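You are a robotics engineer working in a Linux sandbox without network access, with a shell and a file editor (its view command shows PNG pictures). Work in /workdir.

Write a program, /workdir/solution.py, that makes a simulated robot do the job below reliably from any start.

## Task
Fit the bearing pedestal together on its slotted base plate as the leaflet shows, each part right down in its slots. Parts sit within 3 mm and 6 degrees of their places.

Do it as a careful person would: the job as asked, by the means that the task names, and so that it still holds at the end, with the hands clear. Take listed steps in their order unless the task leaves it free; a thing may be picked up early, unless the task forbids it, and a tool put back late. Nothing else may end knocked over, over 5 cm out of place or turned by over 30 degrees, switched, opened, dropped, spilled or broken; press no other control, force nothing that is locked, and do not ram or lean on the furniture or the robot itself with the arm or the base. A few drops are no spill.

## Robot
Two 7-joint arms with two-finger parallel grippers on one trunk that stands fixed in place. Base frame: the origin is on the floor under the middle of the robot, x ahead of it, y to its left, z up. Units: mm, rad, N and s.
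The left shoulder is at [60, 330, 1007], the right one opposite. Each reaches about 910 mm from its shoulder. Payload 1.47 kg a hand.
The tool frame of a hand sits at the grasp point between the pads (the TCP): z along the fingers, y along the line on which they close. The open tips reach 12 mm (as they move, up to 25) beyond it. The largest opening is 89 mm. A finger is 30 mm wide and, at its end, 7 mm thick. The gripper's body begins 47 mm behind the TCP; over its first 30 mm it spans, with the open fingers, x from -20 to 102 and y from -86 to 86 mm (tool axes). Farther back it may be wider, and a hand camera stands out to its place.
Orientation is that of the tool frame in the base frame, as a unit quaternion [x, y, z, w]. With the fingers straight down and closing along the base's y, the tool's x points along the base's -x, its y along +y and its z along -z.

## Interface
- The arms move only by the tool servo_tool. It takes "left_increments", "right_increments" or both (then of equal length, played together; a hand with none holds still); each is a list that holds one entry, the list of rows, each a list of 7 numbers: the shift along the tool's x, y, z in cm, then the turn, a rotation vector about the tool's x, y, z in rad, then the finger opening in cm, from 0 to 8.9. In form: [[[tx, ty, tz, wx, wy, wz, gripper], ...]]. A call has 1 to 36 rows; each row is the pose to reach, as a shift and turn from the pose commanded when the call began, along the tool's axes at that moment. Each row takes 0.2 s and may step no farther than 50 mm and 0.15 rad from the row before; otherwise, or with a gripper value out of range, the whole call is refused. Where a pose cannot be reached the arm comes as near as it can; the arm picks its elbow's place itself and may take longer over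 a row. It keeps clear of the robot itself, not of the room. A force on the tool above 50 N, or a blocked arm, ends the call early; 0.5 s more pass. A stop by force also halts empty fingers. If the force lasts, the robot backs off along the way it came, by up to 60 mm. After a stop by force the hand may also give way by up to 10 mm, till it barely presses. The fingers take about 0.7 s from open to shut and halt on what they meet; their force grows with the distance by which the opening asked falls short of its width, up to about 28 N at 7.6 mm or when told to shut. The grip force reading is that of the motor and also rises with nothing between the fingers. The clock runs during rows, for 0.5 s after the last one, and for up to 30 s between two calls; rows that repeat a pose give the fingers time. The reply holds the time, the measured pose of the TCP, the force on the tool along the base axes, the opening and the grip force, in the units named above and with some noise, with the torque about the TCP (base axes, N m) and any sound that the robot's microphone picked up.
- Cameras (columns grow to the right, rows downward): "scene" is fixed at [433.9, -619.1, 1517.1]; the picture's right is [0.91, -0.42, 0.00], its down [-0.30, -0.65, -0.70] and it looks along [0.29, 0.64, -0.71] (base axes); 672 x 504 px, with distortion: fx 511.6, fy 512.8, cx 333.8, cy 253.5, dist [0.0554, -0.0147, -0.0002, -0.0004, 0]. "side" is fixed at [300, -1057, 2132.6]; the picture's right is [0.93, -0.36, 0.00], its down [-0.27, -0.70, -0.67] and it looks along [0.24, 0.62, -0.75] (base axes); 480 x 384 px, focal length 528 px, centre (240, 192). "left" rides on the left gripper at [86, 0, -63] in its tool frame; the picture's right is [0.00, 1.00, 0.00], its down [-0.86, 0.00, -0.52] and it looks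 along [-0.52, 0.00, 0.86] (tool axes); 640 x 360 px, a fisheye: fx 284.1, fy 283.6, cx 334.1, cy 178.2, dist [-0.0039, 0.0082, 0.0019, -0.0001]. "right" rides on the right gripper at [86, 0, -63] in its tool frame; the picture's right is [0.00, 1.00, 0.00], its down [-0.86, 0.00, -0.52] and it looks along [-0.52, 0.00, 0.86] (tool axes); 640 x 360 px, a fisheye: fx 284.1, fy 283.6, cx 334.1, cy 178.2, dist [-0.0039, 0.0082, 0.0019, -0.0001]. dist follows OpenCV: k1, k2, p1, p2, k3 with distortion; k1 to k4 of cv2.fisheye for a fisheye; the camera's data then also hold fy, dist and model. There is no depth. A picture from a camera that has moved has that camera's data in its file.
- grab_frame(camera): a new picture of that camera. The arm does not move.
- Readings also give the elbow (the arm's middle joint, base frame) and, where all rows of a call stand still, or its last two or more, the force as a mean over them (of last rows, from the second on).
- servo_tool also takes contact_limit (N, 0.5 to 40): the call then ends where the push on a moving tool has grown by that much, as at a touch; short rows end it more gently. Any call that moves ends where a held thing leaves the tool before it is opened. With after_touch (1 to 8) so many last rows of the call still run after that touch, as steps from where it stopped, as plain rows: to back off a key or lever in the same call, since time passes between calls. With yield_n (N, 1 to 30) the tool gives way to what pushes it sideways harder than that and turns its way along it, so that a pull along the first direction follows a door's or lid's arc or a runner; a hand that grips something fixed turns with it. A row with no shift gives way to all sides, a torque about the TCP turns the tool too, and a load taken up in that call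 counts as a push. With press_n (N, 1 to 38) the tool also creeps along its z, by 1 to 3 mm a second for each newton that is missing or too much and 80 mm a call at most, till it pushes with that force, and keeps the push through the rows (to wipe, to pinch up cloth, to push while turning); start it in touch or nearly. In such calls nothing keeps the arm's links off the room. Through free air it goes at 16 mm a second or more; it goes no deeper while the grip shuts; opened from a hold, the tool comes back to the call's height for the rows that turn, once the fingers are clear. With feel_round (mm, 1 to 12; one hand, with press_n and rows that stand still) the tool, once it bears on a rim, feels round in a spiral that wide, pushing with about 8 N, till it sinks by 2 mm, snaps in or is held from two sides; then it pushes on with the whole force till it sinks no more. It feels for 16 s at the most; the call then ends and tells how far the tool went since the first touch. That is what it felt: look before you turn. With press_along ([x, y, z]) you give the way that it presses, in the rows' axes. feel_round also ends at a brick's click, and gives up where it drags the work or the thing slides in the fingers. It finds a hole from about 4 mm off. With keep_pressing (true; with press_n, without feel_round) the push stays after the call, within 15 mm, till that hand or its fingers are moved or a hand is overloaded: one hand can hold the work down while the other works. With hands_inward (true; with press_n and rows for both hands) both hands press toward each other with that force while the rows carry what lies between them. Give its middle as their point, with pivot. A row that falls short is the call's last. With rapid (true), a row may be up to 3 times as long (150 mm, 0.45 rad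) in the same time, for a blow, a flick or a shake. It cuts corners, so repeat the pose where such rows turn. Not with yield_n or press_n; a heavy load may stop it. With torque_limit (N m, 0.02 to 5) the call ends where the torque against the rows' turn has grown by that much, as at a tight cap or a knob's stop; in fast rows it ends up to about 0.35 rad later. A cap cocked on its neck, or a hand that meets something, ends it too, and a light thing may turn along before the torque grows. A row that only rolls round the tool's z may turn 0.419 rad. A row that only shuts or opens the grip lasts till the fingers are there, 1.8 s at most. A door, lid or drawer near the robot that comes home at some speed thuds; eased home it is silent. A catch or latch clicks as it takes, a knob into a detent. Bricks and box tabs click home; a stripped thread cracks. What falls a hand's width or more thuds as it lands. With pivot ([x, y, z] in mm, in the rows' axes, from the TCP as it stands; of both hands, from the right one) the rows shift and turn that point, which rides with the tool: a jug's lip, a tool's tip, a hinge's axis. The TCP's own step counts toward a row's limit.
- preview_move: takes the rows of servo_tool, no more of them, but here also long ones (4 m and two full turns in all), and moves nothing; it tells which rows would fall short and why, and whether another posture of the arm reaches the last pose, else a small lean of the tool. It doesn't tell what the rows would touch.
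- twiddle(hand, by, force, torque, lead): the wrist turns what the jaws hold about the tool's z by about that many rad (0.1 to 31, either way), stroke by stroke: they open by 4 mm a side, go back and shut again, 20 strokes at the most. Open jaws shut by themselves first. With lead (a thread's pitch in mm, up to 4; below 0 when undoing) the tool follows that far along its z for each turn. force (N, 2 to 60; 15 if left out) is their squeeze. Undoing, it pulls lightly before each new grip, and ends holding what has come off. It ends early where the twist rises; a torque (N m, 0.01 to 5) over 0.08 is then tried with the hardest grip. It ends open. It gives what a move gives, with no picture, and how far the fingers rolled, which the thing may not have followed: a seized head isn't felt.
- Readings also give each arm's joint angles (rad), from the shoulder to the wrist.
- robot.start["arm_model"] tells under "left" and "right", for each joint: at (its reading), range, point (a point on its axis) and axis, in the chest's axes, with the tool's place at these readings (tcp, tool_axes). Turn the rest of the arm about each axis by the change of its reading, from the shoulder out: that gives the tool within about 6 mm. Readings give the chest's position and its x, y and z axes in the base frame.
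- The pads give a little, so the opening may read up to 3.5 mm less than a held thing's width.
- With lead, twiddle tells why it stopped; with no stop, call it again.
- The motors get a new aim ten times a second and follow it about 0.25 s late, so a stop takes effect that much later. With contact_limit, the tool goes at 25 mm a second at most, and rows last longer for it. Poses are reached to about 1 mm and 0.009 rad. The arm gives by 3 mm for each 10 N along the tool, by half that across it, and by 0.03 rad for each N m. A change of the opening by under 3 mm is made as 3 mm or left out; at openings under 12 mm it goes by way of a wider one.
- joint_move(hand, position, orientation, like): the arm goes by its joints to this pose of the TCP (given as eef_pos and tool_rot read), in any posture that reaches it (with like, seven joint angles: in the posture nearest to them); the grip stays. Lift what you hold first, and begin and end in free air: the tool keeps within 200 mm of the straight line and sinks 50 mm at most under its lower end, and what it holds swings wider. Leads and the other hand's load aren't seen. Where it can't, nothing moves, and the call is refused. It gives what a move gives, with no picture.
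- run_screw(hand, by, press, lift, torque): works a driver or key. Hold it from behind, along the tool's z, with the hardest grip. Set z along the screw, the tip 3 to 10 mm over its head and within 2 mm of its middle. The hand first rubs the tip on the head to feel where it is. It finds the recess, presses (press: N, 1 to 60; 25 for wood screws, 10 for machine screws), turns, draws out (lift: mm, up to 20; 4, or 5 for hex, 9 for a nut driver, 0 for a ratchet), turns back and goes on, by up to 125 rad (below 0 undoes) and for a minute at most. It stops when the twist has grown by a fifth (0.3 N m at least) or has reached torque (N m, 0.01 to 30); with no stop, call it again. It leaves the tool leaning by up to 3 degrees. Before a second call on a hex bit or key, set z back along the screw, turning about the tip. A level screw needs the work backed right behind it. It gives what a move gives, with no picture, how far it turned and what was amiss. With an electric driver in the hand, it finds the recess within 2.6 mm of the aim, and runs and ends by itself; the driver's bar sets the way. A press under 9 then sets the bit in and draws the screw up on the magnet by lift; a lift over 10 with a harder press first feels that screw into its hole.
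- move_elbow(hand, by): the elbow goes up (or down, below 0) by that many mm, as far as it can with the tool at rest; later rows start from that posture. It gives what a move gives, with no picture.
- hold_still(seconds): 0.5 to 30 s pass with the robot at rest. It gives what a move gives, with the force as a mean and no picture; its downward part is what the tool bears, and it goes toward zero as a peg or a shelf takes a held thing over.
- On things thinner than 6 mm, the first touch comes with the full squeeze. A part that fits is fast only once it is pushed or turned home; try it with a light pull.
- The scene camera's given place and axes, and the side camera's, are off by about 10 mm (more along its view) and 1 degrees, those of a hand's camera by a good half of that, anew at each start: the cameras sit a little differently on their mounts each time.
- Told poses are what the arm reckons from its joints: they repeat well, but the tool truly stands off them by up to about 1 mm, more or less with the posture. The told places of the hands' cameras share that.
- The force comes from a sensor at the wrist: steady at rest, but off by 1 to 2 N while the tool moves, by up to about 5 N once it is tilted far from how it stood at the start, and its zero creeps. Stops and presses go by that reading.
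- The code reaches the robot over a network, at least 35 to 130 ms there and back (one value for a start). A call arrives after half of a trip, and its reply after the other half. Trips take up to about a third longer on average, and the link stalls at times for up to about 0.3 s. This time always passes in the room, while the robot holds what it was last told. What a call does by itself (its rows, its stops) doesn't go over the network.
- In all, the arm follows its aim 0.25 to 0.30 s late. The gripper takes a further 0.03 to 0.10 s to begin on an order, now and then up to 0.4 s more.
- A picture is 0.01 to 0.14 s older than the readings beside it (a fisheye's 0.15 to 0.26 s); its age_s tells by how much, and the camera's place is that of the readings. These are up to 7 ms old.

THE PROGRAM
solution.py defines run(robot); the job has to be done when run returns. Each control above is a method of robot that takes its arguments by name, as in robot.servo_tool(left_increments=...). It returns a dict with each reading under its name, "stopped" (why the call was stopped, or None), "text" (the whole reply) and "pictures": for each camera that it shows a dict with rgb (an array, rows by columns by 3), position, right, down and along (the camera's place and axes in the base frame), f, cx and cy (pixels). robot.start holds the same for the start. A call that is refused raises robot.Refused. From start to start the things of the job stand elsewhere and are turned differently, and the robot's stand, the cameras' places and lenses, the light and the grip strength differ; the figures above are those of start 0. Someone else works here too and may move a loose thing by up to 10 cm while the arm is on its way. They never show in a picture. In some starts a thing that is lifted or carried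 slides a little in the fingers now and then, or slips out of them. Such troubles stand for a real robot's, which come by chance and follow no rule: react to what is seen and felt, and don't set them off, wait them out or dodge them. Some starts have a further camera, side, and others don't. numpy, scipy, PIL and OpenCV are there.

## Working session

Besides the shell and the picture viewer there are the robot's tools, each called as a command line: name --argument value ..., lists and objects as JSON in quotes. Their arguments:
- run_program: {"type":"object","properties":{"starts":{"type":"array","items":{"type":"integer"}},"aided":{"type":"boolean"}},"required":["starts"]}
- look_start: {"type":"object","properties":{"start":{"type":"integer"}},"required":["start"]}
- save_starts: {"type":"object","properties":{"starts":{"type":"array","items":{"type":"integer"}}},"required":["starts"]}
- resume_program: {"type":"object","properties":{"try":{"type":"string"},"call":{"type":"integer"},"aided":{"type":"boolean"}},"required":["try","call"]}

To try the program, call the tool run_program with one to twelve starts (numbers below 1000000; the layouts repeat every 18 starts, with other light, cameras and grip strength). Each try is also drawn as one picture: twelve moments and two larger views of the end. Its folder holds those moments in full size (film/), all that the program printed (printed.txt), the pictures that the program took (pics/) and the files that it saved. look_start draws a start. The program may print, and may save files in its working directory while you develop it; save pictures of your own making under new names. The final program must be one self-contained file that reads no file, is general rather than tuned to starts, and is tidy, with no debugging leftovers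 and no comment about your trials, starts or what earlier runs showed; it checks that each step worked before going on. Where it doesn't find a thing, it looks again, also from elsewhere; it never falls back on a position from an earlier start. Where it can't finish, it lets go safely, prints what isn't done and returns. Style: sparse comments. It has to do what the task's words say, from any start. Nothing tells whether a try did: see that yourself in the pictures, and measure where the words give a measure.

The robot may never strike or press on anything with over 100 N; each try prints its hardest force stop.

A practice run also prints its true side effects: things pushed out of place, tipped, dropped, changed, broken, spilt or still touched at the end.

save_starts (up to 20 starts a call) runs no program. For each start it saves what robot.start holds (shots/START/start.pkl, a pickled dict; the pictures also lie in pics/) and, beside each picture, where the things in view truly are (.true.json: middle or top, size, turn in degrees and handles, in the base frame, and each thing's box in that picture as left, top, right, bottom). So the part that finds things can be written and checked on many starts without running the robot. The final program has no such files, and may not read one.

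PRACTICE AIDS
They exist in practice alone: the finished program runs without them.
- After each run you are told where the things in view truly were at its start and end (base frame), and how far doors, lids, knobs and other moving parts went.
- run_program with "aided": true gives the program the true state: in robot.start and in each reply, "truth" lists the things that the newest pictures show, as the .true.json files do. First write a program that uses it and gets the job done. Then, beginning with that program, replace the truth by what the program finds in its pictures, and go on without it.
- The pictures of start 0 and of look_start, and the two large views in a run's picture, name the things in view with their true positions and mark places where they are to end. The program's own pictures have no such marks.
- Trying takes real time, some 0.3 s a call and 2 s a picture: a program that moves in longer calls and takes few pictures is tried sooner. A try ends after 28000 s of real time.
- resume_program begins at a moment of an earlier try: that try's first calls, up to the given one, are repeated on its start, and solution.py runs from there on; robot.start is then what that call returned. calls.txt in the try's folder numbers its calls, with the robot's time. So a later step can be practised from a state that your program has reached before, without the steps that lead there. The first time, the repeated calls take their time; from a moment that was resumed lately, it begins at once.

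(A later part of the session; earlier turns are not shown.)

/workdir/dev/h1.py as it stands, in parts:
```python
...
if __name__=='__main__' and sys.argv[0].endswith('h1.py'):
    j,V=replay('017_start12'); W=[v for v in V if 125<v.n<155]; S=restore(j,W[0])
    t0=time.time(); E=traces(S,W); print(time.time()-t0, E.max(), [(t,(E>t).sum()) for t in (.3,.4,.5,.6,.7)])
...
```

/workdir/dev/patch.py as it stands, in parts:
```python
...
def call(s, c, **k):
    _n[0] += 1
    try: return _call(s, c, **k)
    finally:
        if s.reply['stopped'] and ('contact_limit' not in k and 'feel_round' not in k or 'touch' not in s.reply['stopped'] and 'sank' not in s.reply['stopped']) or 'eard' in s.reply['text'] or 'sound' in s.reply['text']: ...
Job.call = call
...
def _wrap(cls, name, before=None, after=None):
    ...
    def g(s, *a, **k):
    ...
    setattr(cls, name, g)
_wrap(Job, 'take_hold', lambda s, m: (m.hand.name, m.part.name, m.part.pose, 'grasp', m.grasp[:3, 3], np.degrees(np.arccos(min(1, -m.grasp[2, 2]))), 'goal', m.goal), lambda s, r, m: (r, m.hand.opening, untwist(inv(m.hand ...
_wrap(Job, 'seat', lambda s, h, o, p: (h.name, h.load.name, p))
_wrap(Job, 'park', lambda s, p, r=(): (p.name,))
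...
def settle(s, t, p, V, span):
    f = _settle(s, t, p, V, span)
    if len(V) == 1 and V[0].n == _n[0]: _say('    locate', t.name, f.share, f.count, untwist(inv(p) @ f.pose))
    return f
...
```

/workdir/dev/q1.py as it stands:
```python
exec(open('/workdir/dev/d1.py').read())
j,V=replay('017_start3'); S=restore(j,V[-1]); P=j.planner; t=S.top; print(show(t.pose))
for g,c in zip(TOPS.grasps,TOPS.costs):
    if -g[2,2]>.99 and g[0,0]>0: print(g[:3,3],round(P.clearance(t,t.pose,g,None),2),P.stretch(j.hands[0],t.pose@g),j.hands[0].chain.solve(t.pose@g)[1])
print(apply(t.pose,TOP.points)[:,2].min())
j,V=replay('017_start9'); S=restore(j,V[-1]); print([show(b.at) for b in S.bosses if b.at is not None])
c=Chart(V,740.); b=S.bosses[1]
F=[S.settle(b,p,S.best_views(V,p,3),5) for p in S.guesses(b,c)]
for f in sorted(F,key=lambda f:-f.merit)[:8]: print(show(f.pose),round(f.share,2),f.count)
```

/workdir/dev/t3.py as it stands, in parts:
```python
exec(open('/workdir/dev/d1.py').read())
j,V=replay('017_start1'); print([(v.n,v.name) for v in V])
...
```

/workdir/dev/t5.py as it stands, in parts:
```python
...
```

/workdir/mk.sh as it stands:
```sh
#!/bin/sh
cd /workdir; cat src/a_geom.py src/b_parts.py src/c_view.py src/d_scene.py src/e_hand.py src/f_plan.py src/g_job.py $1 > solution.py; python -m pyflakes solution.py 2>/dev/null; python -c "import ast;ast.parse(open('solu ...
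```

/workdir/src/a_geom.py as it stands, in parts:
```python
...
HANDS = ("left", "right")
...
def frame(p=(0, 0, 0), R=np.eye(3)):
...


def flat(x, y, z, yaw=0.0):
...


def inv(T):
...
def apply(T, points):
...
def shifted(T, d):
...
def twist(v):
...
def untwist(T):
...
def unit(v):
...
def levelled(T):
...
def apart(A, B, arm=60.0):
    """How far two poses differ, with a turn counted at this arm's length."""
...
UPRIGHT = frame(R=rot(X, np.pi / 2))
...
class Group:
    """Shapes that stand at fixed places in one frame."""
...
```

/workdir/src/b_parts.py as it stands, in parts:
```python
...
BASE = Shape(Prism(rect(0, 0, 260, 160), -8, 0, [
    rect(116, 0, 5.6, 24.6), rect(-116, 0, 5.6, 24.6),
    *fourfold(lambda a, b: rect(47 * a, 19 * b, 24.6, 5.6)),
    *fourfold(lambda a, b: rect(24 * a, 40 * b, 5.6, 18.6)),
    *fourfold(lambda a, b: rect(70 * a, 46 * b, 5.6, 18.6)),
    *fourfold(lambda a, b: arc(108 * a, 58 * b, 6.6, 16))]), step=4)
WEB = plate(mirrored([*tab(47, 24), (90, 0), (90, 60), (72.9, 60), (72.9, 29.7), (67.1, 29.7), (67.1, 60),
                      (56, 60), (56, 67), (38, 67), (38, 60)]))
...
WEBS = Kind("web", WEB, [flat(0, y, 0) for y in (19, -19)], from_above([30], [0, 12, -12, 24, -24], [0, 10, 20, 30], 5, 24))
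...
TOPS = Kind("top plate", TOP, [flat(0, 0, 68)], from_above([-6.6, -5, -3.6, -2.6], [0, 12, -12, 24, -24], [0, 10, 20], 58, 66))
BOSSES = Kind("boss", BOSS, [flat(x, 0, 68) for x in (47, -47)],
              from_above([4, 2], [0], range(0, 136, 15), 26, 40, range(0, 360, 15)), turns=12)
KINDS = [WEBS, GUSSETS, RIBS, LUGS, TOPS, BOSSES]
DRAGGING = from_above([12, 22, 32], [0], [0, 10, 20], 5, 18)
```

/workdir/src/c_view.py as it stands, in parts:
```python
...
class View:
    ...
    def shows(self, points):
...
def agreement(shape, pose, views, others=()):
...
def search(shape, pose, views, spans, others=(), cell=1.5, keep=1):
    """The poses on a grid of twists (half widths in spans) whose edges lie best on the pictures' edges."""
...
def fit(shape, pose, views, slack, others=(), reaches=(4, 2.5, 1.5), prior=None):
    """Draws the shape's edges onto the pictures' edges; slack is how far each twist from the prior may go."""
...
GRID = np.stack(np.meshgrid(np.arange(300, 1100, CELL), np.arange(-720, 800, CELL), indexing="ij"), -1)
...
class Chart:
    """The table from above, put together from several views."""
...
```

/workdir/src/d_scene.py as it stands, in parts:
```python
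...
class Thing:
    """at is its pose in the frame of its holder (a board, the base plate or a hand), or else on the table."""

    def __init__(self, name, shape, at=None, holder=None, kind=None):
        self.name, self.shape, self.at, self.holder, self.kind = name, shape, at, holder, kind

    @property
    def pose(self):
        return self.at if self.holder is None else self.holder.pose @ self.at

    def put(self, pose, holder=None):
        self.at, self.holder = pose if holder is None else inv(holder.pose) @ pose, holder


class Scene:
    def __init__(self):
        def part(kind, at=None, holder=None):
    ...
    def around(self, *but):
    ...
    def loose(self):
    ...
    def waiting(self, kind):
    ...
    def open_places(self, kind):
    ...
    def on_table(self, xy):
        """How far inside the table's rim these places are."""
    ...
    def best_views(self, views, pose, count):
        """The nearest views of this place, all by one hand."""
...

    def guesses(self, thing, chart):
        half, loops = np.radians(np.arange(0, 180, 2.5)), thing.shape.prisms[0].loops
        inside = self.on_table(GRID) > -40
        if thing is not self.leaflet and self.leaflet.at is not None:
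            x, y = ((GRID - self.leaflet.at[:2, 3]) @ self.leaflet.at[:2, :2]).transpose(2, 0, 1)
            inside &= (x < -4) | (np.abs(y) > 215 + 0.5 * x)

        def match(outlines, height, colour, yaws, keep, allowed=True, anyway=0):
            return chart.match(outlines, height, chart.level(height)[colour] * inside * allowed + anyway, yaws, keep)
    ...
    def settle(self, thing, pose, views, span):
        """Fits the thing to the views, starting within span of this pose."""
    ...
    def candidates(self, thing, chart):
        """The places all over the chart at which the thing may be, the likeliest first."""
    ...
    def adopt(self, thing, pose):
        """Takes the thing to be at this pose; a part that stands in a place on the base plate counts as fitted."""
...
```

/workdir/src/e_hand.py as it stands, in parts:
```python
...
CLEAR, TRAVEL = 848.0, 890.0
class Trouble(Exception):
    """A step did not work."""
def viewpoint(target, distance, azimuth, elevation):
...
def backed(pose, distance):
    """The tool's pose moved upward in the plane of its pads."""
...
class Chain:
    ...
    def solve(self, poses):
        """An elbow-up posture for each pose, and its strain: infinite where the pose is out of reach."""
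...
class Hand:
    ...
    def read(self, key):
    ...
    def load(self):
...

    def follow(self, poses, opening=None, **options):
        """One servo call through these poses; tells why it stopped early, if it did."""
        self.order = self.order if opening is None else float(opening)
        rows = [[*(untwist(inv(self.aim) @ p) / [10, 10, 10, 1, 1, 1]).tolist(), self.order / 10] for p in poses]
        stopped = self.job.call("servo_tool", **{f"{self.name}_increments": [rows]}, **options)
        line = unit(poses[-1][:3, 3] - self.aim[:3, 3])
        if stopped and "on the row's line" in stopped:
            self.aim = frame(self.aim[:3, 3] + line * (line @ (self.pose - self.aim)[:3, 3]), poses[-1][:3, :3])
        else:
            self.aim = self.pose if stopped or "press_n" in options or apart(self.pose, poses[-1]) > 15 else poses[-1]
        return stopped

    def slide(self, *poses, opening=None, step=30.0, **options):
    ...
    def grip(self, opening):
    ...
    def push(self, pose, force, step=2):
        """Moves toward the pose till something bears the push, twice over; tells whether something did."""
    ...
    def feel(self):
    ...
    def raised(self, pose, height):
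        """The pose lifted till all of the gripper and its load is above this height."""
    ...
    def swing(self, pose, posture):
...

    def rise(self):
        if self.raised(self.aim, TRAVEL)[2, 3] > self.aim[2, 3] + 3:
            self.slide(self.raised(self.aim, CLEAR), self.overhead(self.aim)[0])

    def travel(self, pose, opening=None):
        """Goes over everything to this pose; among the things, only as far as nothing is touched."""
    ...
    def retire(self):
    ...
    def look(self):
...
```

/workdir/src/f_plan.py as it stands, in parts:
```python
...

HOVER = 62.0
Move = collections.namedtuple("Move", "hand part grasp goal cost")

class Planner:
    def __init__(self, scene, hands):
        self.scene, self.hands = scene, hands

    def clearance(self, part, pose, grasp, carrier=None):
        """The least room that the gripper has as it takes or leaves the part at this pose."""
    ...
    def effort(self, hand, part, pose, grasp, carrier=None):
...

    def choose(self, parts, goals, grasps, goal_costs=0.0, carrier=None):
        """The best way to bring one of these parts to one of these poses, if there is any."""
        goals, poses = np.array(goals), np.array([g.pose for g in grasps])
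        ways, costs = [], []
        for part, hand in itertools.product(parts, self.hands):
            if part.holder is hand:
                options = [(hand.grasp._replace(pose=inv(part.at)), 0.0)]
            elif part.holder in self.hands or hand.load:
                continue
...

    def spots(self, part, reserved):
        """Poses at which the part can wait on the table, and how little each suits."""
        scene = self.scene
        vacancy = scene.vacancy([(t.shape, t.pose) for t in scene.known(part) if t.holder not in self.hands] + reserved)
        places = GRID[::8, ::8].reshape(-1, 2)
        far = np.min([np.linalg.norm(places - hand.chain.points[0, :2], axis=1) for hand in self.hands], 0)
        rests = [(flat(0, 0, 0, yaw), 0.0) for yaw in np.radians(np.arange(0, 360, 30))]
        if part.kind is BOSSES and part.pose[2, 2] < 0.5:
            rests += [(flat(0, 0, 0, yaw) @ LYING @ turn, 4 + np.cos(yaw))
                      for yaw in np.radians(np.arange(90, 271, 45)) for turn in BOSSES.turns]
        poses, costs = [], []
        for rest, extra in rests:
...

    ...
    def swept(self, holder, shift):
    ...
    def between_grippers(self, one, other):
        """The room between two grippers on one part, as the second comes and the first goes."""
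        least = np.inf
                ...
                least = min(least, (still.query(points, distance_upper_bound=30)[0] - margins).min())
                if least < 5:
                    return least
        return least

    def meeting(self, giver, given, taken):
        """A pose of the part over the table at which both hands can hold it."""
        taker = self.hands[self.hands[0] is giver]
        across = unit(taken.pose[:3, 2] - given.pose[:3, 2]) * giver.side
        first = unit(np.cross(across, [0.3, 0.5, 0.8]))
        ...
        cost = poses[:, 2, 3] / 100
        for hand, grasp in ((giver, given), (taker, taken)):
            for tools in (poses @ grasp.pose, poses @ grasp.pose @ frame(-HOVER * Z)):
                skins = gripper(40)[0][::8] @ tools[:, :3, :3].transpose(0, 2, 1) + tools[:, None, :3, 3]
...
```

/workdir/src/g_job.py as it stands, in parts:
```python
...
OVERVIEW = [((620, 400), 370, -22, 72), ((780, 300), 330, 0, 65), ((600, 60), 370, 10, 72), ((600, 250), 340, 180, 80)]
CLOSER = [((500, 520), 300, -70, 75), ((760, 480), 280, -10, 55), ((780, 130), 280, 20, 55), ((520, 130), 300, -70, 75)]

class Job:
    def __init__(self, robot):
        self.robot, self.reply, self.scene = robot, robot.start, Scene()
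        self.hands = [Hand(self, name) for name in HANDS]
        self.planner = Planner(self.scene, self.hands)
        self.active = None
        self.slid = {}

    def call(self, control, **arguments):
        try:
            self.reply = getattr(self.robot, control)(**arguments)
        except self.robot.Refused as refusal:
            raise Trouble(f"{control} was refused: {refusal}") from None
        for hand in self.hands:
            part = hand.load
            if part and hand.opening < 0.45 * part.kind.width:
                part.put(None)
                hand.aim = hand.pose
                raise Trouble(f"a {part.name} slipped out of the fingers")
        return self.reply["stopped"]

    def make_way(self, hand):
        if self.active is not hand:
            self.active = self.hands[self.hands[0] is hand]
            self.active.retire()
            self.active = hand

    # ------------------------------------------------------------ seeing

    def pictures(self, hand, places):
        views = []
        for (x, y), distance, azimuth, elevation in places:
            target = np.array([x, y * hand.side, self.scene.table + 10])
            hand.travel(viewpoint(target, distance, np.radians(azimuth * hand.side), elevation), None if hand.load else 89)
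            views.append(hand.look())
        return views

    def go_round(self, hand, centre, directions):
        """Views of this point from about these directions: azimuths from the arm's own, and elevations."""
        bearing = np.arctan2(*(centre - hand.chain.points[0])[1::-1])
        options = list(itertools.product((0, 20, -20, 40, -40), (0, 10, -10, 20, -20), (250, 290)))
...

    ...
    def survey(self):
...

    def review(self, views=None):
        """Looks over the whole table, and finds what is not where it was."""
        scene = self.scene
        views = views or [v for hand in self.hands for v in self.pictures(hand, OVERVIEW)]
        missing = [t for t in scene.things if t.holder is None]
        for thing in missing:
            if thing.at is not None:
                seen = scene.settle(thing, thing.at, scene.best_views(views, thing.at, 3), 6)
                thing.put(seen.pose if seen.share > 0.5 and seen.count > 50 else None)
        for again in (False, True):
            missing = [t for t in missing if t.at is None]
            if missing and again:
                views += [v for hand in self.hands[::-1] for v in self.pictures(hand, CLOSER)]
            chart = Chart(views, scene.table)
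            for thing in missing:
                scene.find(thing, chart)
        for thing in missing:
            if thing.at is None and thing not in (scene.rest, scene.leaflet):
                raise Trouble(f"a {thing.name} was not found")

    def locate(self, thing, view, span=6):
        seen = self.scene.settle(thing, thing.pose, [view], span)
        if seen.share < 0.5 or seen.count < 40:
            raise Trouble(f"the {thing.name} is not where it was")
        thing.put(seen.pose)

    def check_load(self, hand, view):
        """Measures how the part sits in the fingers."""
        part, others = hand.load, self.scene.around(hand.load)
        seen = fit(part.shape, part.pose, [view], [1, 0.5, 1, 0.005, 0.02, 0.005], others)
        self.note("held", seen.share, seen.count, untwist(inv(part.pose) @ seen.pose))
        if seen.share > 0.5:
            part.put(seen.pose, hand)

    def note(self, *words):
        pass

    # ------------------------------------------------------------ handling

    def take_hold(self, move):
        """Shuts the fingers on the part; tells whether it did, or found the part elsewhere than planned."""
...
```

View /workdir/pics/v1.png

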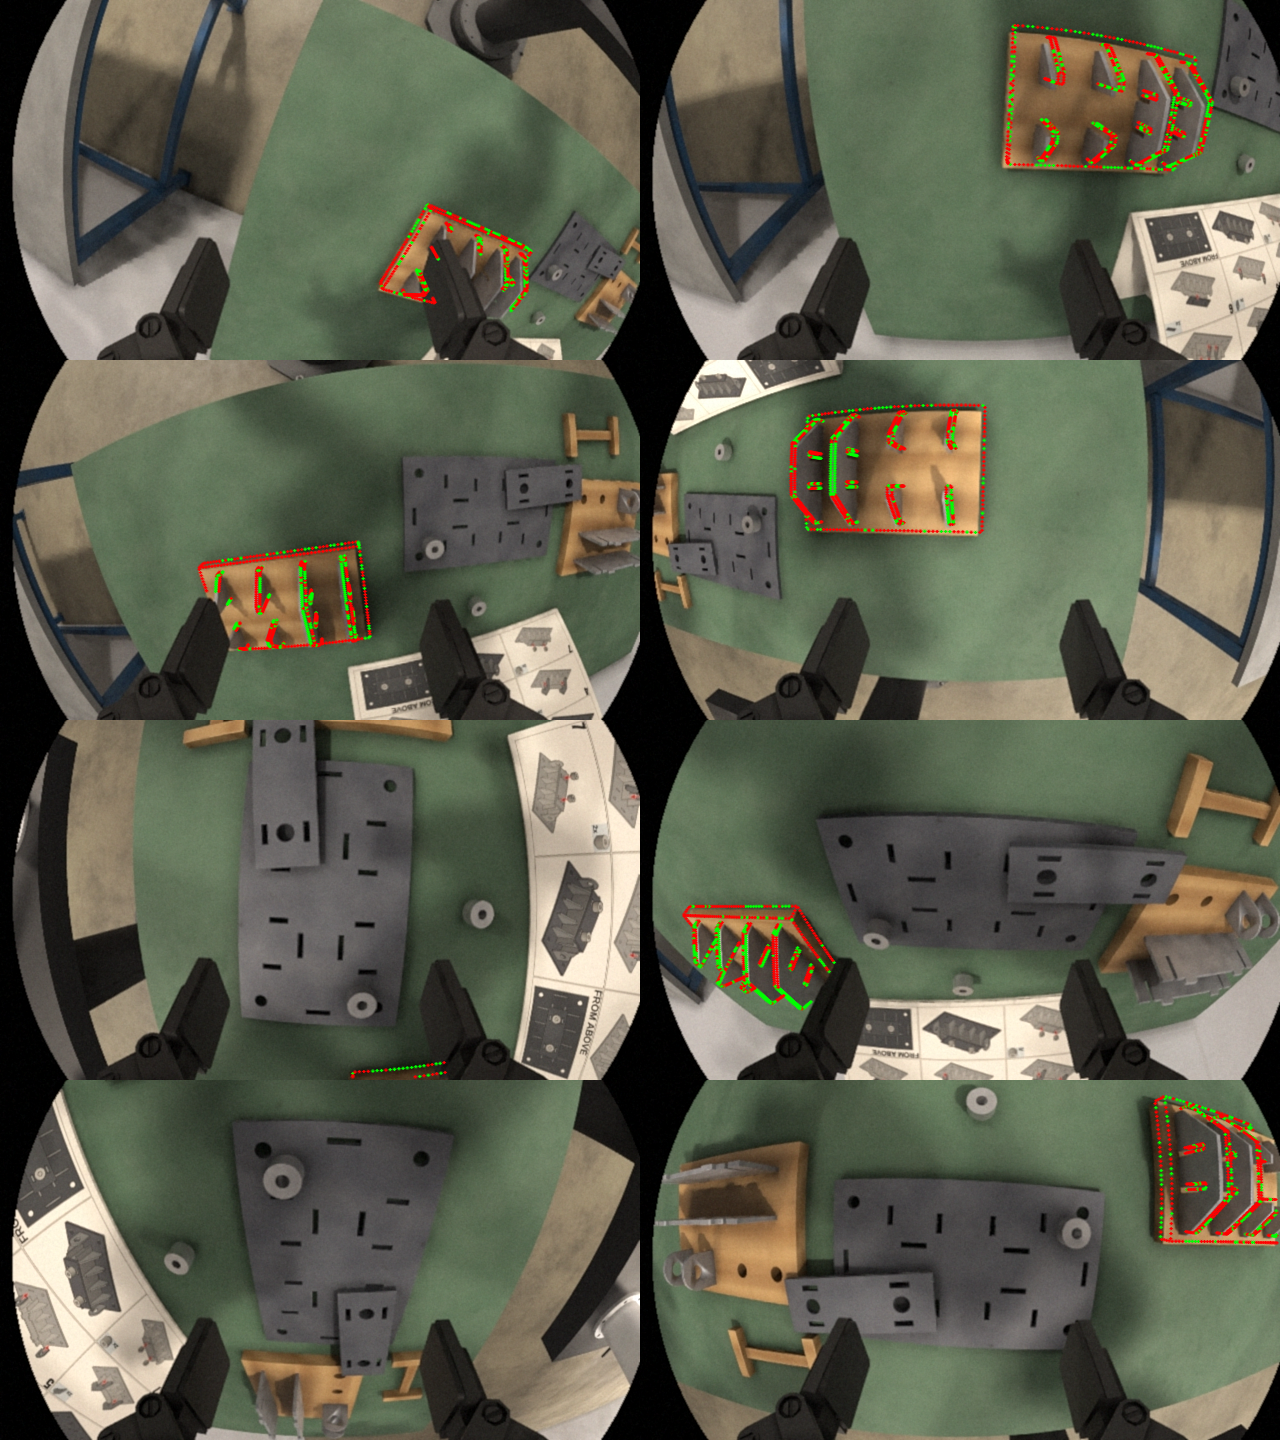

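```bash
cd /workdir; python - <<'E'
s=open('src/f_plan.py').read()
old=s[s.index("    def choose("):s.index("    def spots(")]
new='''    def price(self, grasp):
        return grasp.cost + 2 * self.failures[id(grasp)]

    def choose(self, parts, goals, grasps, goal_costs=0.0, carrier=None):
        """The best way for one hand to bring one of these parts to one of these poses, if there is any."""
        goals, poses = np.array(goals), np.array([g.pose for g in grasps])
        ways, costs = [], []
        for part, hand in itertools.product(parts, self.hands):
            if part.holder is hand and any(g is hand.grasp for g in grasps):
                options = [(hand.hold, 0.0)]
            elif part.holder in self.hands or hand.load:
                continue
            else:
                options = zip(grasps, self.stretch(hand, part.pose @ poses))
            for grasp, stretch in options:
                if np.isfinite(stretch):
                    ways.append((hand, part, grasp))
                    costs.append(self.price(grasp) + stretch + goal_costs + self.stretch(hand, goals @ grasp.pose))
        costs = np.reshape(costs, (len(ways), len(goals)))

        @functools.cache
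        def taking(i):
            hand, part, grasp = ways[i]
            return 0.0 if part.holder is hand else self.effort(hand, part, part.pose, grasp)

        best, least, tried = None, np.inf, 0
        for i, k in zip(*np.unravel_index(np.argsort(costs, None), costs.shape)):
            if costs[i, k] >= least or tried > (400 if best is None else 40):
                break
            if costs[i, k] + taking(i) < least:
                tried += 1
                hand, part, grasp = ways[i]
                total = costs[i, k] + taking(i) + self.effort(hand, part, goals[k], grasp, carrier)
                if total < least:
                    best, least = Move(hand, part, grasp, goals[k], total), total
        return best

    def options(self, part, poses, grasps, pose_costs=0.0):
        """For each hand, its better ways to hold the part at one of these poses."""
        poses, moves = np.array(poses), []
        for hand in self.hands:
            costs = np.array([self.price(g) + pose_costs + self.stretch(hand, poses @ g.pose) for g in grasps])
            found = []
            for i in np.argsort(costs.min(1)):
                for k in np.argsort(costs[i])[:4]:
                    if len(found) < 30 and np.isfinite(costs[i, k]):
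                        cost = costs[i, k] + self.effort(hand, part, poses[k], grasps[i])
                        if np.isfinite(cost):
                            found.append(Move(hand, part, grasps[i], poses[k], cost))
                            break
            moves += found
        return sorted(moves, key=lambda m: m.cost)

    def relay(self, part, goals, grasps, goal_costs=0.0):
        """Moves that pass the part from hand to hand till one of these grasps sets it down at one of these poses."""
        every, lasts = part.kind.all_grasps, self.options(part, goals, grasps, goal_costs)
        held = part.holder in self.hands
        firsts = [Move(part.holder, part, part.holder.hold, None, 0.0)] if held else self.options(part, [part.pose], every)
        chains = [(a, c) for a in firsts for c in lasts if a.hand is not c.hand]
        for hand in self.hands:
            middles = [Move(hand.other, part, g, None, self.price(g) + 3) for g in every if g.width == min(every[-1].width, g.width)]
            chains += itertools.product([m for m in firsts if m.hand is hand][:5], middles, [m for m in lasts if m.hand is hand][:8])
        known = {}

        def passes(a, b):
            if (id(a), id(b)) not in known and len(known) < 3000:
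                known[id(a), id(b)] = self.between_grippers(a.grasp, b.grasp) > GRIPPER_GAP
            return known.get((id(a), id(b)))

        for chain in sorted(chains, key=lambda c: sum(m.cost for m in c)):
            if all(passes(a, b) for a, b in itertools.pairwise(chain)):
                for a, b in itertools.pairwise(chain):
                    known[id(a), id(b)] = self.meeting(a.hand, a.grasp, b.grasp) is not None
                if all(passes(a, b) for a, b in itertools.pairwise(chain)):
                    return list(chain)
        return None

'''
s=s.replace(old,new)
s=s.replace("for g in every if g.width == min(every[-1].width, g.width)]","for g in every if g.cost < 5]")
s=s.replace("HOVER = 62.0\n","HOVER, APART, GRIPPER_GAP = 62.0, 140.0, 3.5\n")
s=s.replace("        self.scene, self.hands = scene, hands\n","        self.scene, self.hands, self.failures = scene, hands, collections.Counter()\n")
s=s.replace('''        rests = [(flat(0, 0, 0, yaw), 0.0) for yaw in np.radians(np.arange(0, 360, 30))]
''','''        sides = [np.eye(4)] if part.kind in (TOPS, BOSSES) else [UPRIGHT, inv(UPRIGHT)]
        rests = [(flat(0, 0, 0, yaw) @ side, 0.0) for yaw in np.radians(np.arange(0, 360, 30)) for side in sides]
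''')
s=s.replace("                if least < 5:\n","                if least < GRIPPER_GAP:\n")
s=s.replace("        taker = self.hands[self.hands[0] is giver]\n","")
s=s.replace("for hand, grasp in ((giver, given), (taker, taken)):\n            for tools in (poses @ grasp.pose, poses @ grasp.pose @ frame(-HOVER * Z)):",
"for hand, grasp in ((giver, given), (giver.other, taken)):\n            for tools in (poses @ grasp.pose, frame(APART * hand.side * Y) @ poses @ grasp.pose @ frame(-HOVER * Z)):")
open('src/f_plan.py','w').write(s)

s=open('src/e_hand.py').read()
s=s.replace('''    def follow(self''','''    @property
    def hold(self):
        """The grasp as the load sits now."""
        return self.grasp._replace(pose=inv(self.load.at))

    @property
    def other(self):
        return self.job.hands[self.job.hands[0] is self]

    def follow(self''')
s=s.replace('''    def rise(self):''','''    def jump(self, pose):
        self.rise()
        self.swing(pose, self.chain.solve(pose)[0][0])

    def rise(self):''')
open('src/e_hand.py','w').write(s)

s=open('src/g_job.py').read()
head=s[:s.index("class Job:")]
see=s[s.index("    def go_round("):s.index("    def review(")]
new=head+'''class Job:
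    def __init__(self, robot):
        self.robot, self.reply, self.scene = robot, robot.start, Scene()
        self.hands = [Hand(self, name) for name in HANDS]
        self.planner = Planner(self.scene, self.hands)
        self.active = None
        self.slid = {}

    def call(self, control, **arguments):
        try:
            self.reply = getattr(self.robot, control)(**arguments)
        except self.robot.Refused as refusal:
            raise Trouble(f"{control} was refused: {refusal}") from None
        for hand in self.hands:
            part = hand.load
            if part and hand.opening < 0.45 * hand.grasp.width:
                part.put(None)
                for each in self.hands:
                    each.aim = each.pose
                raise Trouble(f"a {part.name} slipped out of the fingers")
        return self.reply["stopped"]

    def make_way(self, hand):
        if self.active is not hand:
            self.active = hand.other
            self.active.retire()
            self.active = hand

    def note(self, *words):
        pass

    # ------------------------------------------------------------ seeing

    def pictures(self, hand, places):
        views = []
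        for (x, y), distance, azimuth, elevation in places if hand.load is None else ():
            target = np.array([x, y * hand.side, self.scene.table + 10])
            hand.travel(viewpoint(target, distance, np.radians(azimuth * hand.side), elevation), 89)
            views.append(hand.look())
        return views

'''+see+'''    def review(self, views=None):
        """Looks over the whole table, and finds what is not where it was."""
        scene = self.scene
        views = views or [v for hand in self.hands for v in self.pictures(hand, OVERVIEW)]
        for thing in scene.things:
            if thing.holder is None and thing.at is not None:
                seen = scene.settle(thing, thing.at, scene.best_views(views, thing.at, 3), 6)
                if seen.count > 50:
                    thing.put(seen.pose if seen.share > 0.5 else None)
        for places in (None, CLOSER, OVERVIEW):
            if places:
                views += [v for hand in self.hands[::-1] for v in self.pictures(hand, places)]
            chart = Chart(views, scene.table)
            for thing in scene.things:
                if thing.holder is None and thing.at is None:
                    self.seek(thing, chart)
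                elif thing in scene.known() and thing.holder not in (None, *self.hands) and not scene.shows(thing, views):
                    thing.put(None)
                    self.seek(thing, chart)
            missing = [t for t in scene.things if t.at is None and t not in (scene.rest, scene.leaflet)]
            if not missing:
                return
        raise Trouble(f"a {missing[0].name} was not found")

    def seek(self, thing, chart):
        """Finds the thing on the chart, with a closer look where that leaves a doubt."""
        scene, looked = self.scene, []
        for seen in scene.candidates(thing, chart):
            centre = apply(seen.pose, thing.shape.middle)
            if thing.kind is None:
                if seen.share > 0.45 and seen.count > 50:
                    return scene.adopt(thing, seen.pose)
            elif seen.sure and thing.kind in (TOPS, BOSSES):
                return scene.adopt(thing, seen.pose)
            elif len(looked) < 3 and all(np.linalg.norm(centre - other) > 50 for other in looked):
                looked.append(centre)
                hand = min((h for h in self.hands if not h.load), key=lambda h: np.linalg.norm(h.chain.points[0] - centre))
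                close = Chart(self.go_round(hand, centre, ((-120, 80), (-40, 55), (40, 55), (120, 80))), scene.table)
                fits = [scene.settle(thing, seen.pose, close.views, 5), *scene.candidates(thing, close)]
                best = max(fits, key=lambda f: f.merit)
                if best.share > 0.55 and best.count > 40:
                    return scene.adopt(thing, best.pose)

    def locate(self, thing, view, span=6):
        seen = self.scene.settle(thing, thing.pose, [view], span)
        if seen.share < 0.5 or seen.count < 40:
            raise Trouble(f"the {thing.name} is not where it was")
        thing.put(seen.pose)

    def check_load(self, hand, *views):
        """Measures how the part sits in the fingers, in which it may have slid."""
        part, others, slack = hand.load, self.scene.around(hand.load), [1, 0.5, 1, 0.01, 0.02, 0.005]
        held = Group([(part.shape, part.at)])
        seen = fit(held, hand.pose, views, slack, others)
        slid = fit(held, search(held, hand.pose, views, [12, 0, 12, 0, 0.35, 0], others)[0], views, slack, others)
        self.note("held", seen.share, seen.count, untwist(inv(hand.pose) @ seen.pose), slid.share, slid.count, untwist(inv(hand.pose) @ slid.pose))
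        if slid.share > max(seen.share + 0.12, 0.6) and slid.merit > seen.merit:
            seen = slid
        if seen.share > 0.5:
            part.put(seen.pose @ part.at, hand)

    # ------------------------------------------------------------ handling

    def close_on(self, move):
        """From HOVER away, brings the fingers round the part and shuts them."""
        hand, grasp = move.hand, move.grasp
        tool = move.part.pose @ grasp.pose
        hand.slide(shifted(tool, (HOVER - 4) * unit((hand.aim - tool)[:3, 3])))
        hand.push(tool, 5, step=6)
        if apart(hand.aim, tool) < 3:
            hand.grip(0)
            if abs(hand.opening - grasp.width + 0.7) < 2.5:
                return
            hand.grip(grasp.opening)
        self.planner.failures[id(grasp)] += 1
        hand.slide(shifted(tool, HOVER * unit((backed(tool, 1) - tool)[:3, 3]) if move.part.holder not in self.hands else -HOVER * tool[:3, 2]))
        raise Trouble(f"the fingers did not get a {move.part.name}")

    def take_hold(self, move):
        """Shuts the fingers on the part; tells whether it did, or found the part elsewhere than planned."""
        hand, part = move.hand, move.part
        planned = part.pose @ move.grasp.pose
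        hand.travel(backed(planned, HOVER), move.grasp.opening)
        self.locate(part.holder or part, hand.look())
        if apart(planned, part.pose @ move.grasp.pose) > 6:
            return False
        self.close_on(move)
        return True

    def attach(self, move):
        off = untwist(inv(move.hand.pose) @ move.part.pose @ move.grasp.pose) * [1, 0, 1, 0, 1, 0]
        move.part.at, move.part.holder, move.hand.grasp = twist(off) @ inv(move.grasp.pose), move.hand, move.grasp

    def hand_over(self, move):
        """Passes the part to the other hand, over the table."""
        giver, taker, part = move.hand.other, move.hand, move.part
        meeting = self.planner.meeting(giver, giver.hold, move.grasp)
        if meeting is None:
            raise Trouble(f"the hands can't meet with a {part.name}")
        poses = {giver: meeting @ inv(part.at), taker: meeting @ move.grasp.pose @ frame(-HOVER * Z)}
        self.make_way(giver)
        for hand, pose in poses.items():
            hand.jump(shifted(pose, APART * hand.side * Y))
        try:
            giver.slide(poses[giver])
            taker.slide(poses[taker], opening=move.grasp.opening)
            self.check_load(giver, giver.look(), taker.look())
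            self.close_on(move)
            opening = giver.grasp.opening
            self.attach(move)
            giver.grip(opening)
            giver.slide(giver.aim @ frame(-HOVER * Z), step=15)
        finally:
            for hand in poses:
                hand.slide(shifted(hand.aim, APART * hand.side * Y))

    def fetch(self, moves):
        """Brings the part into the hand of the last move; tells whether it did."""
        hand, part = moves[0].hand, moves[0].part
        if part.holder is not hand:
            if not self.take_hold(moves[0]):
                return False
            self.attach(moves[0])
            hand.slide(shifted(hand.aim, 14 * Z), step=4)
            hand.rise()
        for move in moves[1:]:
            self.hand_over(move)
        return True

    def let_go(self, hand, pose, holder=None):
        hand.load.put(pose, holder)
        hand.grip(hand.grasp.opening)
        hand.slide(shifted(hand.aim, 12 * Z), shifted(hand.aim, HOVER * Z), step=12)

    def seat(self, hand, place):
        """Puts the part that the hand holds down into its slots."""
        part, kind, base = hand.load, hand.load.kind, self.scene.base

        def tool(rise, aside=0):
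            return levelled(base.pose @ place) @ frame((aside, 0, rise)) @ inv(part.at)

        def height():
            return (inv(base.pose @ place) @ part.pose)[2, 3]

        def line_up(pose):
            for _ in range(3):
                planned = pose()
                hand.travel(planned)
                view = hand.look()
                self.check_load(hand, view)
                self.locate(base, view)
                if apart(planned, pose()) < 4:
                    return
                if np.isinf(self.planner.effort(hand, part, base.pose @ place, hand.hold)):
                    break
            raise Trouble(f"a {part.name} can't be lined up with its place")

        line_up(lambda: hand.raised(tool(0, kind.aside), CLEAR))
        for _ in range(3):
            line_up(lambda: tool(kind.entry + 6, kind.aside))
            hand.slide(tool(kind.entry + 3), step=2)
            for _ in range(4):
                hand.slide(shifted(hand.aim, -(height() + 2) * Z), step=2, contact_limit=3)
                touch = height()
                self.note("touch", (inv(base.pose @ place) @ part.pose)[:3, 3], hand.read("wrist_force"))
                if touch < 3.5:
                    break
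                hand.feel()
                self.note("felt", (inv(base.pose @ place) @ part.pose)[:3, 3], self.reply["stopped"])
                if not 2 < height() < touch - 1.5:
                    break
            borne = hand.push(shifted(hand.aim, -(height() + 6) * Z), 6)
            self.note("pressed", borne, (inv(base.pose @ place) @ part.pose)[:3, 3], hand.read("wrist_force"))
            if borne and -3.5 < height() < 2:
                self.let_go(hand, base.pose @ place, base)
                view = hand.look()
                self.locate(base, view)
                if not self.scene.shows(part, [view]):
                    raise Trouble(f"a {part.name} does not stand in its place")
                return
            hand.slide(shifted(hand.aim, (kind.entry + 6 - height()) * Z), step=4)
        raise Trouble(f"a {part.name} does not go into its place")

    def park(self, part, reserved=()):
        """Sets the part down on a free spot of the table, within easy reach."""
        spots, costs = self.planner.spots(part, [(BASE, self.scene.base.pose), *reserved])
        moves = spots and self.planner.route([part], spots, part.kind.all_grasps, costs)
        if not moves:
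            raise Trouble(f"there is no way to set a {part.name} aside")
        if self.fetch(moves):
            hand, goal = moves[-1].hand, moves[-1].goal
            hand.travel(shifted(goal, 25 * Z) @ inv(part.at))
            self.check_load(hand, hand.look())
            hand.slide(shifted(goal, 22 * Z) @ inv(part.at))
            hand.push(shifted(hand.aim, -28 * Z), 2)
            self.note("parked", (part.pose - goal)[:3, 3])
            if part.pose[2, 3] - goal[2, 3] > 15:
                raise Trouble(f"a {part.name} did not come down on the table")
            self.let_go(hand, shifted(goal, (part.pose - goal)[:3, 3] * [1, 1, 0]))

    def drag(self, holder, shift):
        """Slides a board or the base plate over the table by a part that stands in it."""
        moves = [self.planner.choose([part], [shifted(part.pose, shift)], DRAGGING, carrier=holder)
                 for part in self.scene.parts(holder) if part.kind not in (TOPS, BOSSES)]
        moves = sorted(filter(None, moves), key=lambda m: (m.part.kind is not WEBS, np.linalg.norm(m.part.at[:2, 3])))
        if not moves:
            raise Trouble(f"there is no way to slide the {holder.name}")
        move, hand = moves[0], moves[0].hand
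        if self.take_hold(move):
            before, held = holder.pose, inv(hand.pose) @ holder.pose
            hand.slide(shifted(hand.aim, -2 * Z))
            hand.slide(shifted(hand.aim, shift + 3 * unit(shift)), step=4, contact_limit=30)
            self.note("dragged", hand.read("wrist_force"), hand.read("moment"), (hand.pose - hand.aim)[:3, 3])
            hand.slide(hand.pose)
            hand.push(shifted(hand.aim, -8 * Z), 6)
            holder.put(levelled(shifted(hand.pose @ held, (before - hand.pose @ held)[2, 3] * Z)))
            self.slid[holder] = self.slid.get(holder, 0) + (holder.pose - before)[:3, 3]
            hand.grip(move.grasp.opening)
            hand.slide(shifted(hand.aim, 12 * Z), shifted(hand.aim, HOVER * Z), step=12)
            self.locate(holder, hand.look(), 12)

    # ------------------------------------------------------------ the order of the work

    def prepare(self):
        """Does one thing that has to be done before the next part goes in; tells whether there was any."""
        scene, planner = self.scene, self.planner
        slides = {holder: planner.shift(holder) for holder in (scene.large, scene.small, scene.base)}
        for board in (scene.large, scene.small):
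            way_back = -self.slid.get(board, np.zeros(3))
            if np.linalg.norm(way_back) > 30 and planner.room(board, way_back[None])[0] > 5:
                slides[board] = way_back, 0.0
        slides = {holder: slide for holder, slide in slides.items() if slide[0].any()}
        reserved = [area for holder, (shift, _) in slides.items() for area in planner.swept(holder, shift)]
        if any(nudge for _, nudge in slides.values()):
            reserved += planner.swept(scene.rest, sum(nudge * unit(shift) for shift, nudge in slides.values()))
        racked = [(t.shape, t.pose) for t in scene.things if t.holder in (scene.large, scene.small)]
        vacancy = scene.vacancy([(BASE, scene.base.pose), *racked, *reserved])
        for part in sorted(scene.loose(), key=lambda t: t is scene.top):
            if vacancy(apply(part.pose, part.shape.points)[:, :2]).min() < 10:
                self.park(part, reserved)
                return True
        for holder, (shift, nudge) in slides.items():
            if scene.parts(holder):
                self.drag(holder, shift)
                if nudge:
                    self.review()
                return True
        return False

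    def advance(self, kind):
        """Does the next thing toward fitting a part of this kind."""
        scene, planner = self.scene, self.planner
        held = [hand.load for hand in self.hands if hand.load]
        if held and held[0].kind is not kind:
            return self.park(held[0])
        parts = held or [t for t in scene.loose() if t.kind is kind and kind not in (TOPS, BOSSES)]
        if not parts and self.prepare():
            return
        parts = parts or scene.waiting(kind)
        goals = [scene.base.pose @ place @ turn for place in scene.open_places(kind) for turn in kind.turns]
        moves = planner.route(parts, goals, kind.grasps, passing=kind not in (TOPS, BOSSES))
        if not moves:
            if parts[0].holder in (scene.large, scene.small):
                raise Trouble(f"there is no way to bring a {kind.name} to its place")
            return self.park(parts[0])
        place = inv(scene.base.pose) @ moves[-1].goal
        if self.fetch(moves):
            self.seat(moves[-1].hand, place)

    def inspect(self):
        """Looks at the pedestal from several sides."""
        scene = self.scene
        hand = min(self.hands, key=lambda h: np.linalg.norm(h.chain.points[0] - scene.base.pose[:3, 3]))
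        views = self.go_round(hand, scene.base.pose[:3, 3] + 30 * Z, ((-135, 65), (-50, 45), (50, 45), (135, 65)))
        seen = scene.settle(scene.base, scene.base.pose, views, 6)
        scene.base.put(seen.pose)
        for part in scene.parts(scene.base):
            self.note("inspect", part.name, np.array([agreement(part.shape, shifted(part.pose, z * Z), views, scene.around(part)).share for z in (0, 3, 6)]))
            if not scene.shows(part, views):
                raise Trouble(f"a {part.name} does not stand in its place")

    def undone(self):
        return [kind for kind in KINDS if self.scene.open_places(kind)]

    def assemble(self):
        troubles, doubt = collections.Counter(), False
        for _ in range(120):
            try:
                if doubt:
                    self.review()
                    doubt = False
                if not self.undone():
                    return self.inspect()
                self.advance(self.undone()[0])
            except Trouble as trouble:
                fitted = len(self.scene.parts(self.scene.base))
                troubles[fitted] += 3 if doubt else 1
                if troubles[fitted] > 7:
                    raise
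                print(f"{trouble}; looking again")
                doubt = True
        raise Trouble("the work makes no headway")

    def put_down(self, hand):
        """Lays the hand's load, as it is held, on the freest part of the table within its reach."""
        scene, places = self.scene, GRID[::8, ::8].reshape(-1, 2)
        room = np.minimum(scene.vacancy(scene.around(hand.load))(places), scene.on_table(places))
        room[np.linalg.norm(places - hand.chain.points[0, :2], axis=1) > 600] = 0
        hand.travel(hand.raised(frame((*places[room.argmax()], 0), hand.aim[:3, :3]), scene.table + 20))
        hand.push(shifted(hand.aim, -30 * Z), 2)
        self.let_go(hand, None)

    def finish(self):
        for hand in self.hands:
            if hand.load:
                self.put_down(hand)
        for hand in self.hands:
            hand.retire()


def run(robot):
    job = Job(robot)
    try:
        job.survey()
        job.assemble()
    except Trouble as trouble:
        print(f"Not finished: {trouble}. Still to fit: {', '.join(kind.name for kind in job.undone()) or 'nothing'}.")
    try:
        job.finish()
    except Trouble as trouble:
        print(f"The hands are not clear: {trouble}.")
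'''
open('src/g_job.py','w').write(new)

s=open('src/f_plan.py').read()
s=s.replace('''    def spots(''','''    def route(self, parts, goals, grasps, goal_costs=0.0, passing=True):
        move = self.choose(parts, goals, grasps, goal_costs)
        if move or not passing:
            return move and [move]
        return next(filter(None, (self.relay(part, goals, grasps, goal_costs) for part in parts)), None)

    def spots(''')
open('src/f_plan.py','w').write(s)

s=open('src/d_scene.py').read()
s=s.replace('''    def guesses(''','''    def shows(self, part, views):
        """False where the views tell that the part is not at its place."""
        seen = agreement(part.shape, part.pose, self.best_views(views, part.pose, 4), self.around(part))
        return seen.share > 0.42 or seen.count < 50

    def guesses(''')
open('src/d_scene.py','w').write(s)

s=open('dev/patch.py').read()
s=s.replace("m.grasp[:3, 3], np.degrees(np.arccos(min(1, -m.grasp[2, 2]))), 'goal', m.goal)","m.grasp.pose[:3, 3], m.grasp.pose[:3, 2], m.grasp.width, m.grasp.cost, 'goal', m.goal)")
s=s.replace("m.part.pose @ m.grasp)","m.part.pose @ m.grasp.pose)")
s=s.replace("_wrap(Job, 'seat', lambda s, h, o, p: (h.name, h.load.name, p))","""_wrap(Job, 'seat', lambda s, h, p: (h.name, h.load.name, p))
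_wrap(Job, 'hand_over', lambda s, m: (m.hand.name, m.grasp.pose[:3, 3], m.grasp.pose[:3, 2], m.grasp.width), lambda s, r, m: (m.hand.opening, m.hand.read('wrist_force')))
_wrap(Job, 'seek', lambda s, t, c: (t.name, len(c.views)), lambda s, r, t, c: (t.at, t.holder and t.holder.name))
_wrap(Scene, 'candidates', None, lambda s, r, t, c: [x for f in r[:4] for x in (' |', f.share, f.count, apply(f.pose, t.shape.middle).round())])
_wrap(Job, 'inspect')""")
s=s.replace("if len(V) == 1 and V[0].n == _n[0]","if len(V) == 1 and V[0].n == _n[0] and t.at is not None")
s=s.replace("and 'sank' not in s.reply['stopped'])","and 'sank' not in s.reply['stopped'] and 'as was asked' not in s.reply['stopped'])")
s+='''
def _resume(run_name, n):
    """for resume_program: the believed state at the last look up to call n"""
    global run
    def run(robot):
        job = Job(robot); f = open(f'/workdir/runs/{run_name}/views.pkl', 'rb'); recs = []
        while True:
            try: recs.append(pickle.load(f))
            except EOFError: break
        for r in recs: job.hands[r[1] == 'right'].mount = r[5]
        r = [r for r in recs if r[0] <= n][-1]; S = job.scene; S.outline = r[8]; _n[0] = n
        by = {t.name: t for t in S.things[:6]}
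        for t, (at, holder) in zip(S.things, r[6]): t.at, t.holder = (at, by.get(holder)) if holder not in HANDS else (None, None)
        try:
            _hook(job)
            job.assemble()
        except Trouble as e: print('Not finished', e)
        except Exception: traceback.print_exc(); traceback.print_exc(file=_log)
        job.finish()
def _hook(job): job.review()
'''
open('dev/patch.py','w').write(s)
E
./mk.sh dev/patch.py; ls runs/018_start12; cat dev/y1.py | head -20; python --version
```

```text
1795 solution.py
calls.txt
film
film.png
printed.txt
solution.py

def run(robot):
    np.set_printoptions(suppress=True,linewidth=200,precision=1)
    j=Job(robot); h=j.hands[0]; h.order=0.; j.active=h
    print(h.pose[:3,3],h.opening,robot.start['time'])
    a=h.aim
    for k in range(8):
        T=shifted(a,[-130,-300,0]) if k%2==0 else a
        st=h.slide(T,step=15); print(k,j.reply['time'],h.pose[:3,3],h.opening,h.read('wrist_force'),h.read('moment')*100,st)
        if st: break
Python 3.13.15
```

```bash
cd /workdir; ./mk.sh dev/patch.py; echo "_resume('017_start12', 125)" >> solution.py; cat > dev/t4.py <<'E'
exec(open('/workdir/dev/d1.py').read())
j,V=replay('017_start12'); W=[v for v in V if 125<v.n<155]; S=restore(j,W[0])
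web=[t for t in S.things if t.at is None][0]; t0=time.time()
C=S.candidates(web,Chart(W,740)); print([(round(f.share,2),f.count) for f in C],time.time()-t0)
S.adopt(web,C[0].pose)
goals=[S.base.pose@p@t for p in WEBS.places for t in WEBS.turns]
M=j.planner.route([web],goals,WEBS.grasps); print(time.time()-t0)
for m in M: print(m.hand.name,m.grasp.pose[:3,3].round(1),m.grasp.pose[:3,2].round(2),m.grasp.pose[:3,0].round(2),m.grasp.width,m.cost)
T=j.planner.meeting(M[0].hand,M[0].grasp,M[1].grasp); print(time.time()-t0, j.planner.between_grippers(M[0].grasp,M[1].grasp))
for m in M: print((T@m.grasp.pose).round(2))
E
python dev/t4.py
```

```text
1795 solution.py
[(np.float64(0.75), 942), (np.float64(0.75), 942), (np.float64(0.76), 930), (np.float64(0.75), 942), (np.float64(0.61), 1049), (np.float64(0.61), 1004), (np.float64(0.59), 1015), (np.float64(0.52), 934), (np.float64(0.52), 934), (np.float64(0.46), 925), (np.float64(0.41), 945), (np.float64(0.41), 813)] 17.34899139404297
25.352989196777344Traceback (most recent call last):
  File "/workdir/dev/t4.py", line 8, in <module>
    for m in M: print(m.hand.name,m.grasp.pose[:3,3].round(1),m.grasp.pose[:3,2].round(2),m.grasp.pose[:3,0].round(2),m.grasp.width,m.cost)
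             ^
TypeError: 'NoneType' object is not iterable
```

```bash
cd /workdir; python - <<'E'
s=open('dev/t4.py').read()
s=s[:s.index("M=j.planner.route")]+'''
P=j.planner
F=P.options(web,[web.pose],WEBS.all_grasps); L=P.options(web,goals,WEBS.grasps); print(len(F),len(L),time.time()-t0)
print(web.pose.round(2), apply(web.pose,WEB.points)[:,2].min(), S.base.pose[2,3])
for m in F[:10]+L[:10]: print(m.hand.name,m.grasp.pose[:3,3].round(1),m.grasp.pose[:3,2].round(2),m.grasp.pose[:3,0].round(2),m.grasp.width,m.cost)
for g in WEBS.all_grasps:
    T=web.pose@g.pose
    if g.width>10 and T[2,2]<-.99: print(g.pose[:3,3].round(1),P.stretch(j.hands[0],T),P.clearance(web,web.pose,g))
'''
open('dev/t5.py','w').write(s)
E
python dev/t5.py
```

```text
[(np.float64(0.75), 942), (np.float64(0.75), 942), (np.float64(0.76), 930), (np.float64(0.75), 942), (np.float64(0.61), 1049), (np.float64(0.61), 1004), (np.float64(0.59), 1015), (np.float64(0.52), 934), (np.float64(0.52), 934), (np.float64(0.46), 925), (np.float64(0.41), 945), (np.float64(0.41), 813)] 16.568366050720215
60 60 19.279576301574707
[[ -1.    -0.    -0.06 586.47]
 [  0.06  -0.    -1.   -13.89]
 [  0.    -1.     0.   751.26]
 [  0.     0.     0.     1.  ]] 748.729895786805 747.6844604594046
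left [ -0.1 -18.5  30. ] [ 0.  1. -0.] [ 1. -0. -0.] 60 3.4057881951009916
left [ -0.1 -18.5  30. ] [ 0.  1. -0.] [-1.  0.  0.] 60 3.405788259997842
right [ -0.1 -18.5  30. ] [ 0.  1. -0.] [-1.  0.  0.] 60 3.405788452440221
right [ -0.1 -18.5  30. ] [ 0.  1. -0.] [ 1. -0. -0.] 60 3.405788474327572
left [ -8.1 -18.5  30. ] [ 0.  1. -0.] [ 1. -0. -0.] 60 3.9176766215330368
left [ -8.1 -18.5  30. ] [ 0.  1. -0.] [-1.  0.  0.] 60 3.917676683622154
right [ -8.1 -18.5  30. ] [ 0.  1. -0.] [-1.  0.  0.] 60 3.917676885916017
right [ -8.1 -18.5  30. ] [ 0.  1. -0.] [ 1. -0. -0.] 60 3.917676907240005
left [  7.9 -18.5  30. ] [ 0.  1. -0.] [ 1. -0. -0.] 60 3.9303533777425637
left [  7.9 -18.5  30. ] [ 0.  1. -0.] [-1.  0.  0.] 60 3.930353445554689
left [ 0.   0.  53.9] [ 0.  0. -1.] [-1.  0.  0.] 5 5.3984752075707134e-08
right [ 0.   0.  53.9] [ 0.  0. -1.] [-1.  0.  0.] 5 1.4062513430533615e-07
right [ 0.   0.  53.9] [ 0.  0. -1.] [ 1. -0.  0.] 5 1.464843382119991e-07
left [ 0.   0.  53.9] [ 0.  0. -1.] [ 1. -0.  0.] 5 0.13297383938103566
left [-3.5  0.  56.1] [ 0.17  0.   -0.98] [-0.98  0.   -0.17] 5 0.5239508258827128
left [ 3.5  0.  56.1] [-0.17  0.   -0.98] [-0.98  0.    0.17] 5 0.5247384862977988
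right [-3.5  0.  56.1] [ 0.17 -0.   -0.98] [ 0.98 -0.    0.17] 5 0.5259931167756703
right [-3.5  0.  56.1] [ 0.17  0.   -0.98] [-0.98  0.   -0.17] 5 0.5259953040144024
right [ 3.5 -0.  56.1] [-0.17  0.   -0.98] [ 0.98 -0.   -0.17] 5 0.5295539454558408
right [ 3.5  0.  56.1] [-0.17  0.   -0.98] [-0.98  0.    0.17] 5 0.5295556113801178
[ -0.1 -18.5  30. ] 0.0 1.3393634178901492
[ -0.1 -19.8  30. ] 0.0 2.6393555705231164
[ -8.1 -18.5  30. ] 0.0 1.3351751276278718
[ -8.1 -19.8  30. ] 0.0 2.635167280260839
[  7.9 -18.5  30. ] 0.0 1.3435517081525403
[  7.9 -19.8  30. ] 0.0 2.643543860785394
[-16.1 -18.5  30. ] 0.0 1.3309868373655944
[-16.1 -19.8  30. ] 0.0 2.630978989998448
[ 15.9 -18.5  30. ] 0.0 1.3477399984149314
[ 15.9 -19.8  30. ] 0.0 2.647732151047785
[-28.1 -14.7  30. ] 0.0 1.3006598902599307
[-28.1 -16.   30. ] 0.0 2.600652042892784
[ 27.9 -14.7  30. ] 0.0 1.3299779220962136
[ 27.9 -16.   30. ] 0.0 2.629970074729067
[ -0.1 -18.5  30. ] 0.0 1.3393634178901492
[ -0.1 -19.8  30. ] 0.0 2.6393555705231164
[  7.9 -18.5  30. ] 0.0 1.3435517081525403
[  7.9 -19.8  30. ] 0.0 2.643543860785394
[ -8.1 -18.5  30. ] 0.0 1.3351751276278718
[ -8.1 -19.8  30. ] 0.0 2.635167280260839
[ 15.9 -18.5  30. ] 0.0 1.3477399984149314
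[ 15.9 -19.8  30. ] 0.0 2.647732151047785
[-16.1 -18.5  30. ] 0.0 1.3309868373655944
[-16.1 -19.8  30. ] 0.0 2.630978989998448
[ 27.9 -14.7  30. ] 0.0 1.3299779220962136
[ 27.9 -16.   30. ] 0.0 2.629970074729067
[-28.1 -14.7  30. ] 0.0 1.3006598902599307
[-28.1 -16.   30. ] 0.0 2.600652042892784
```

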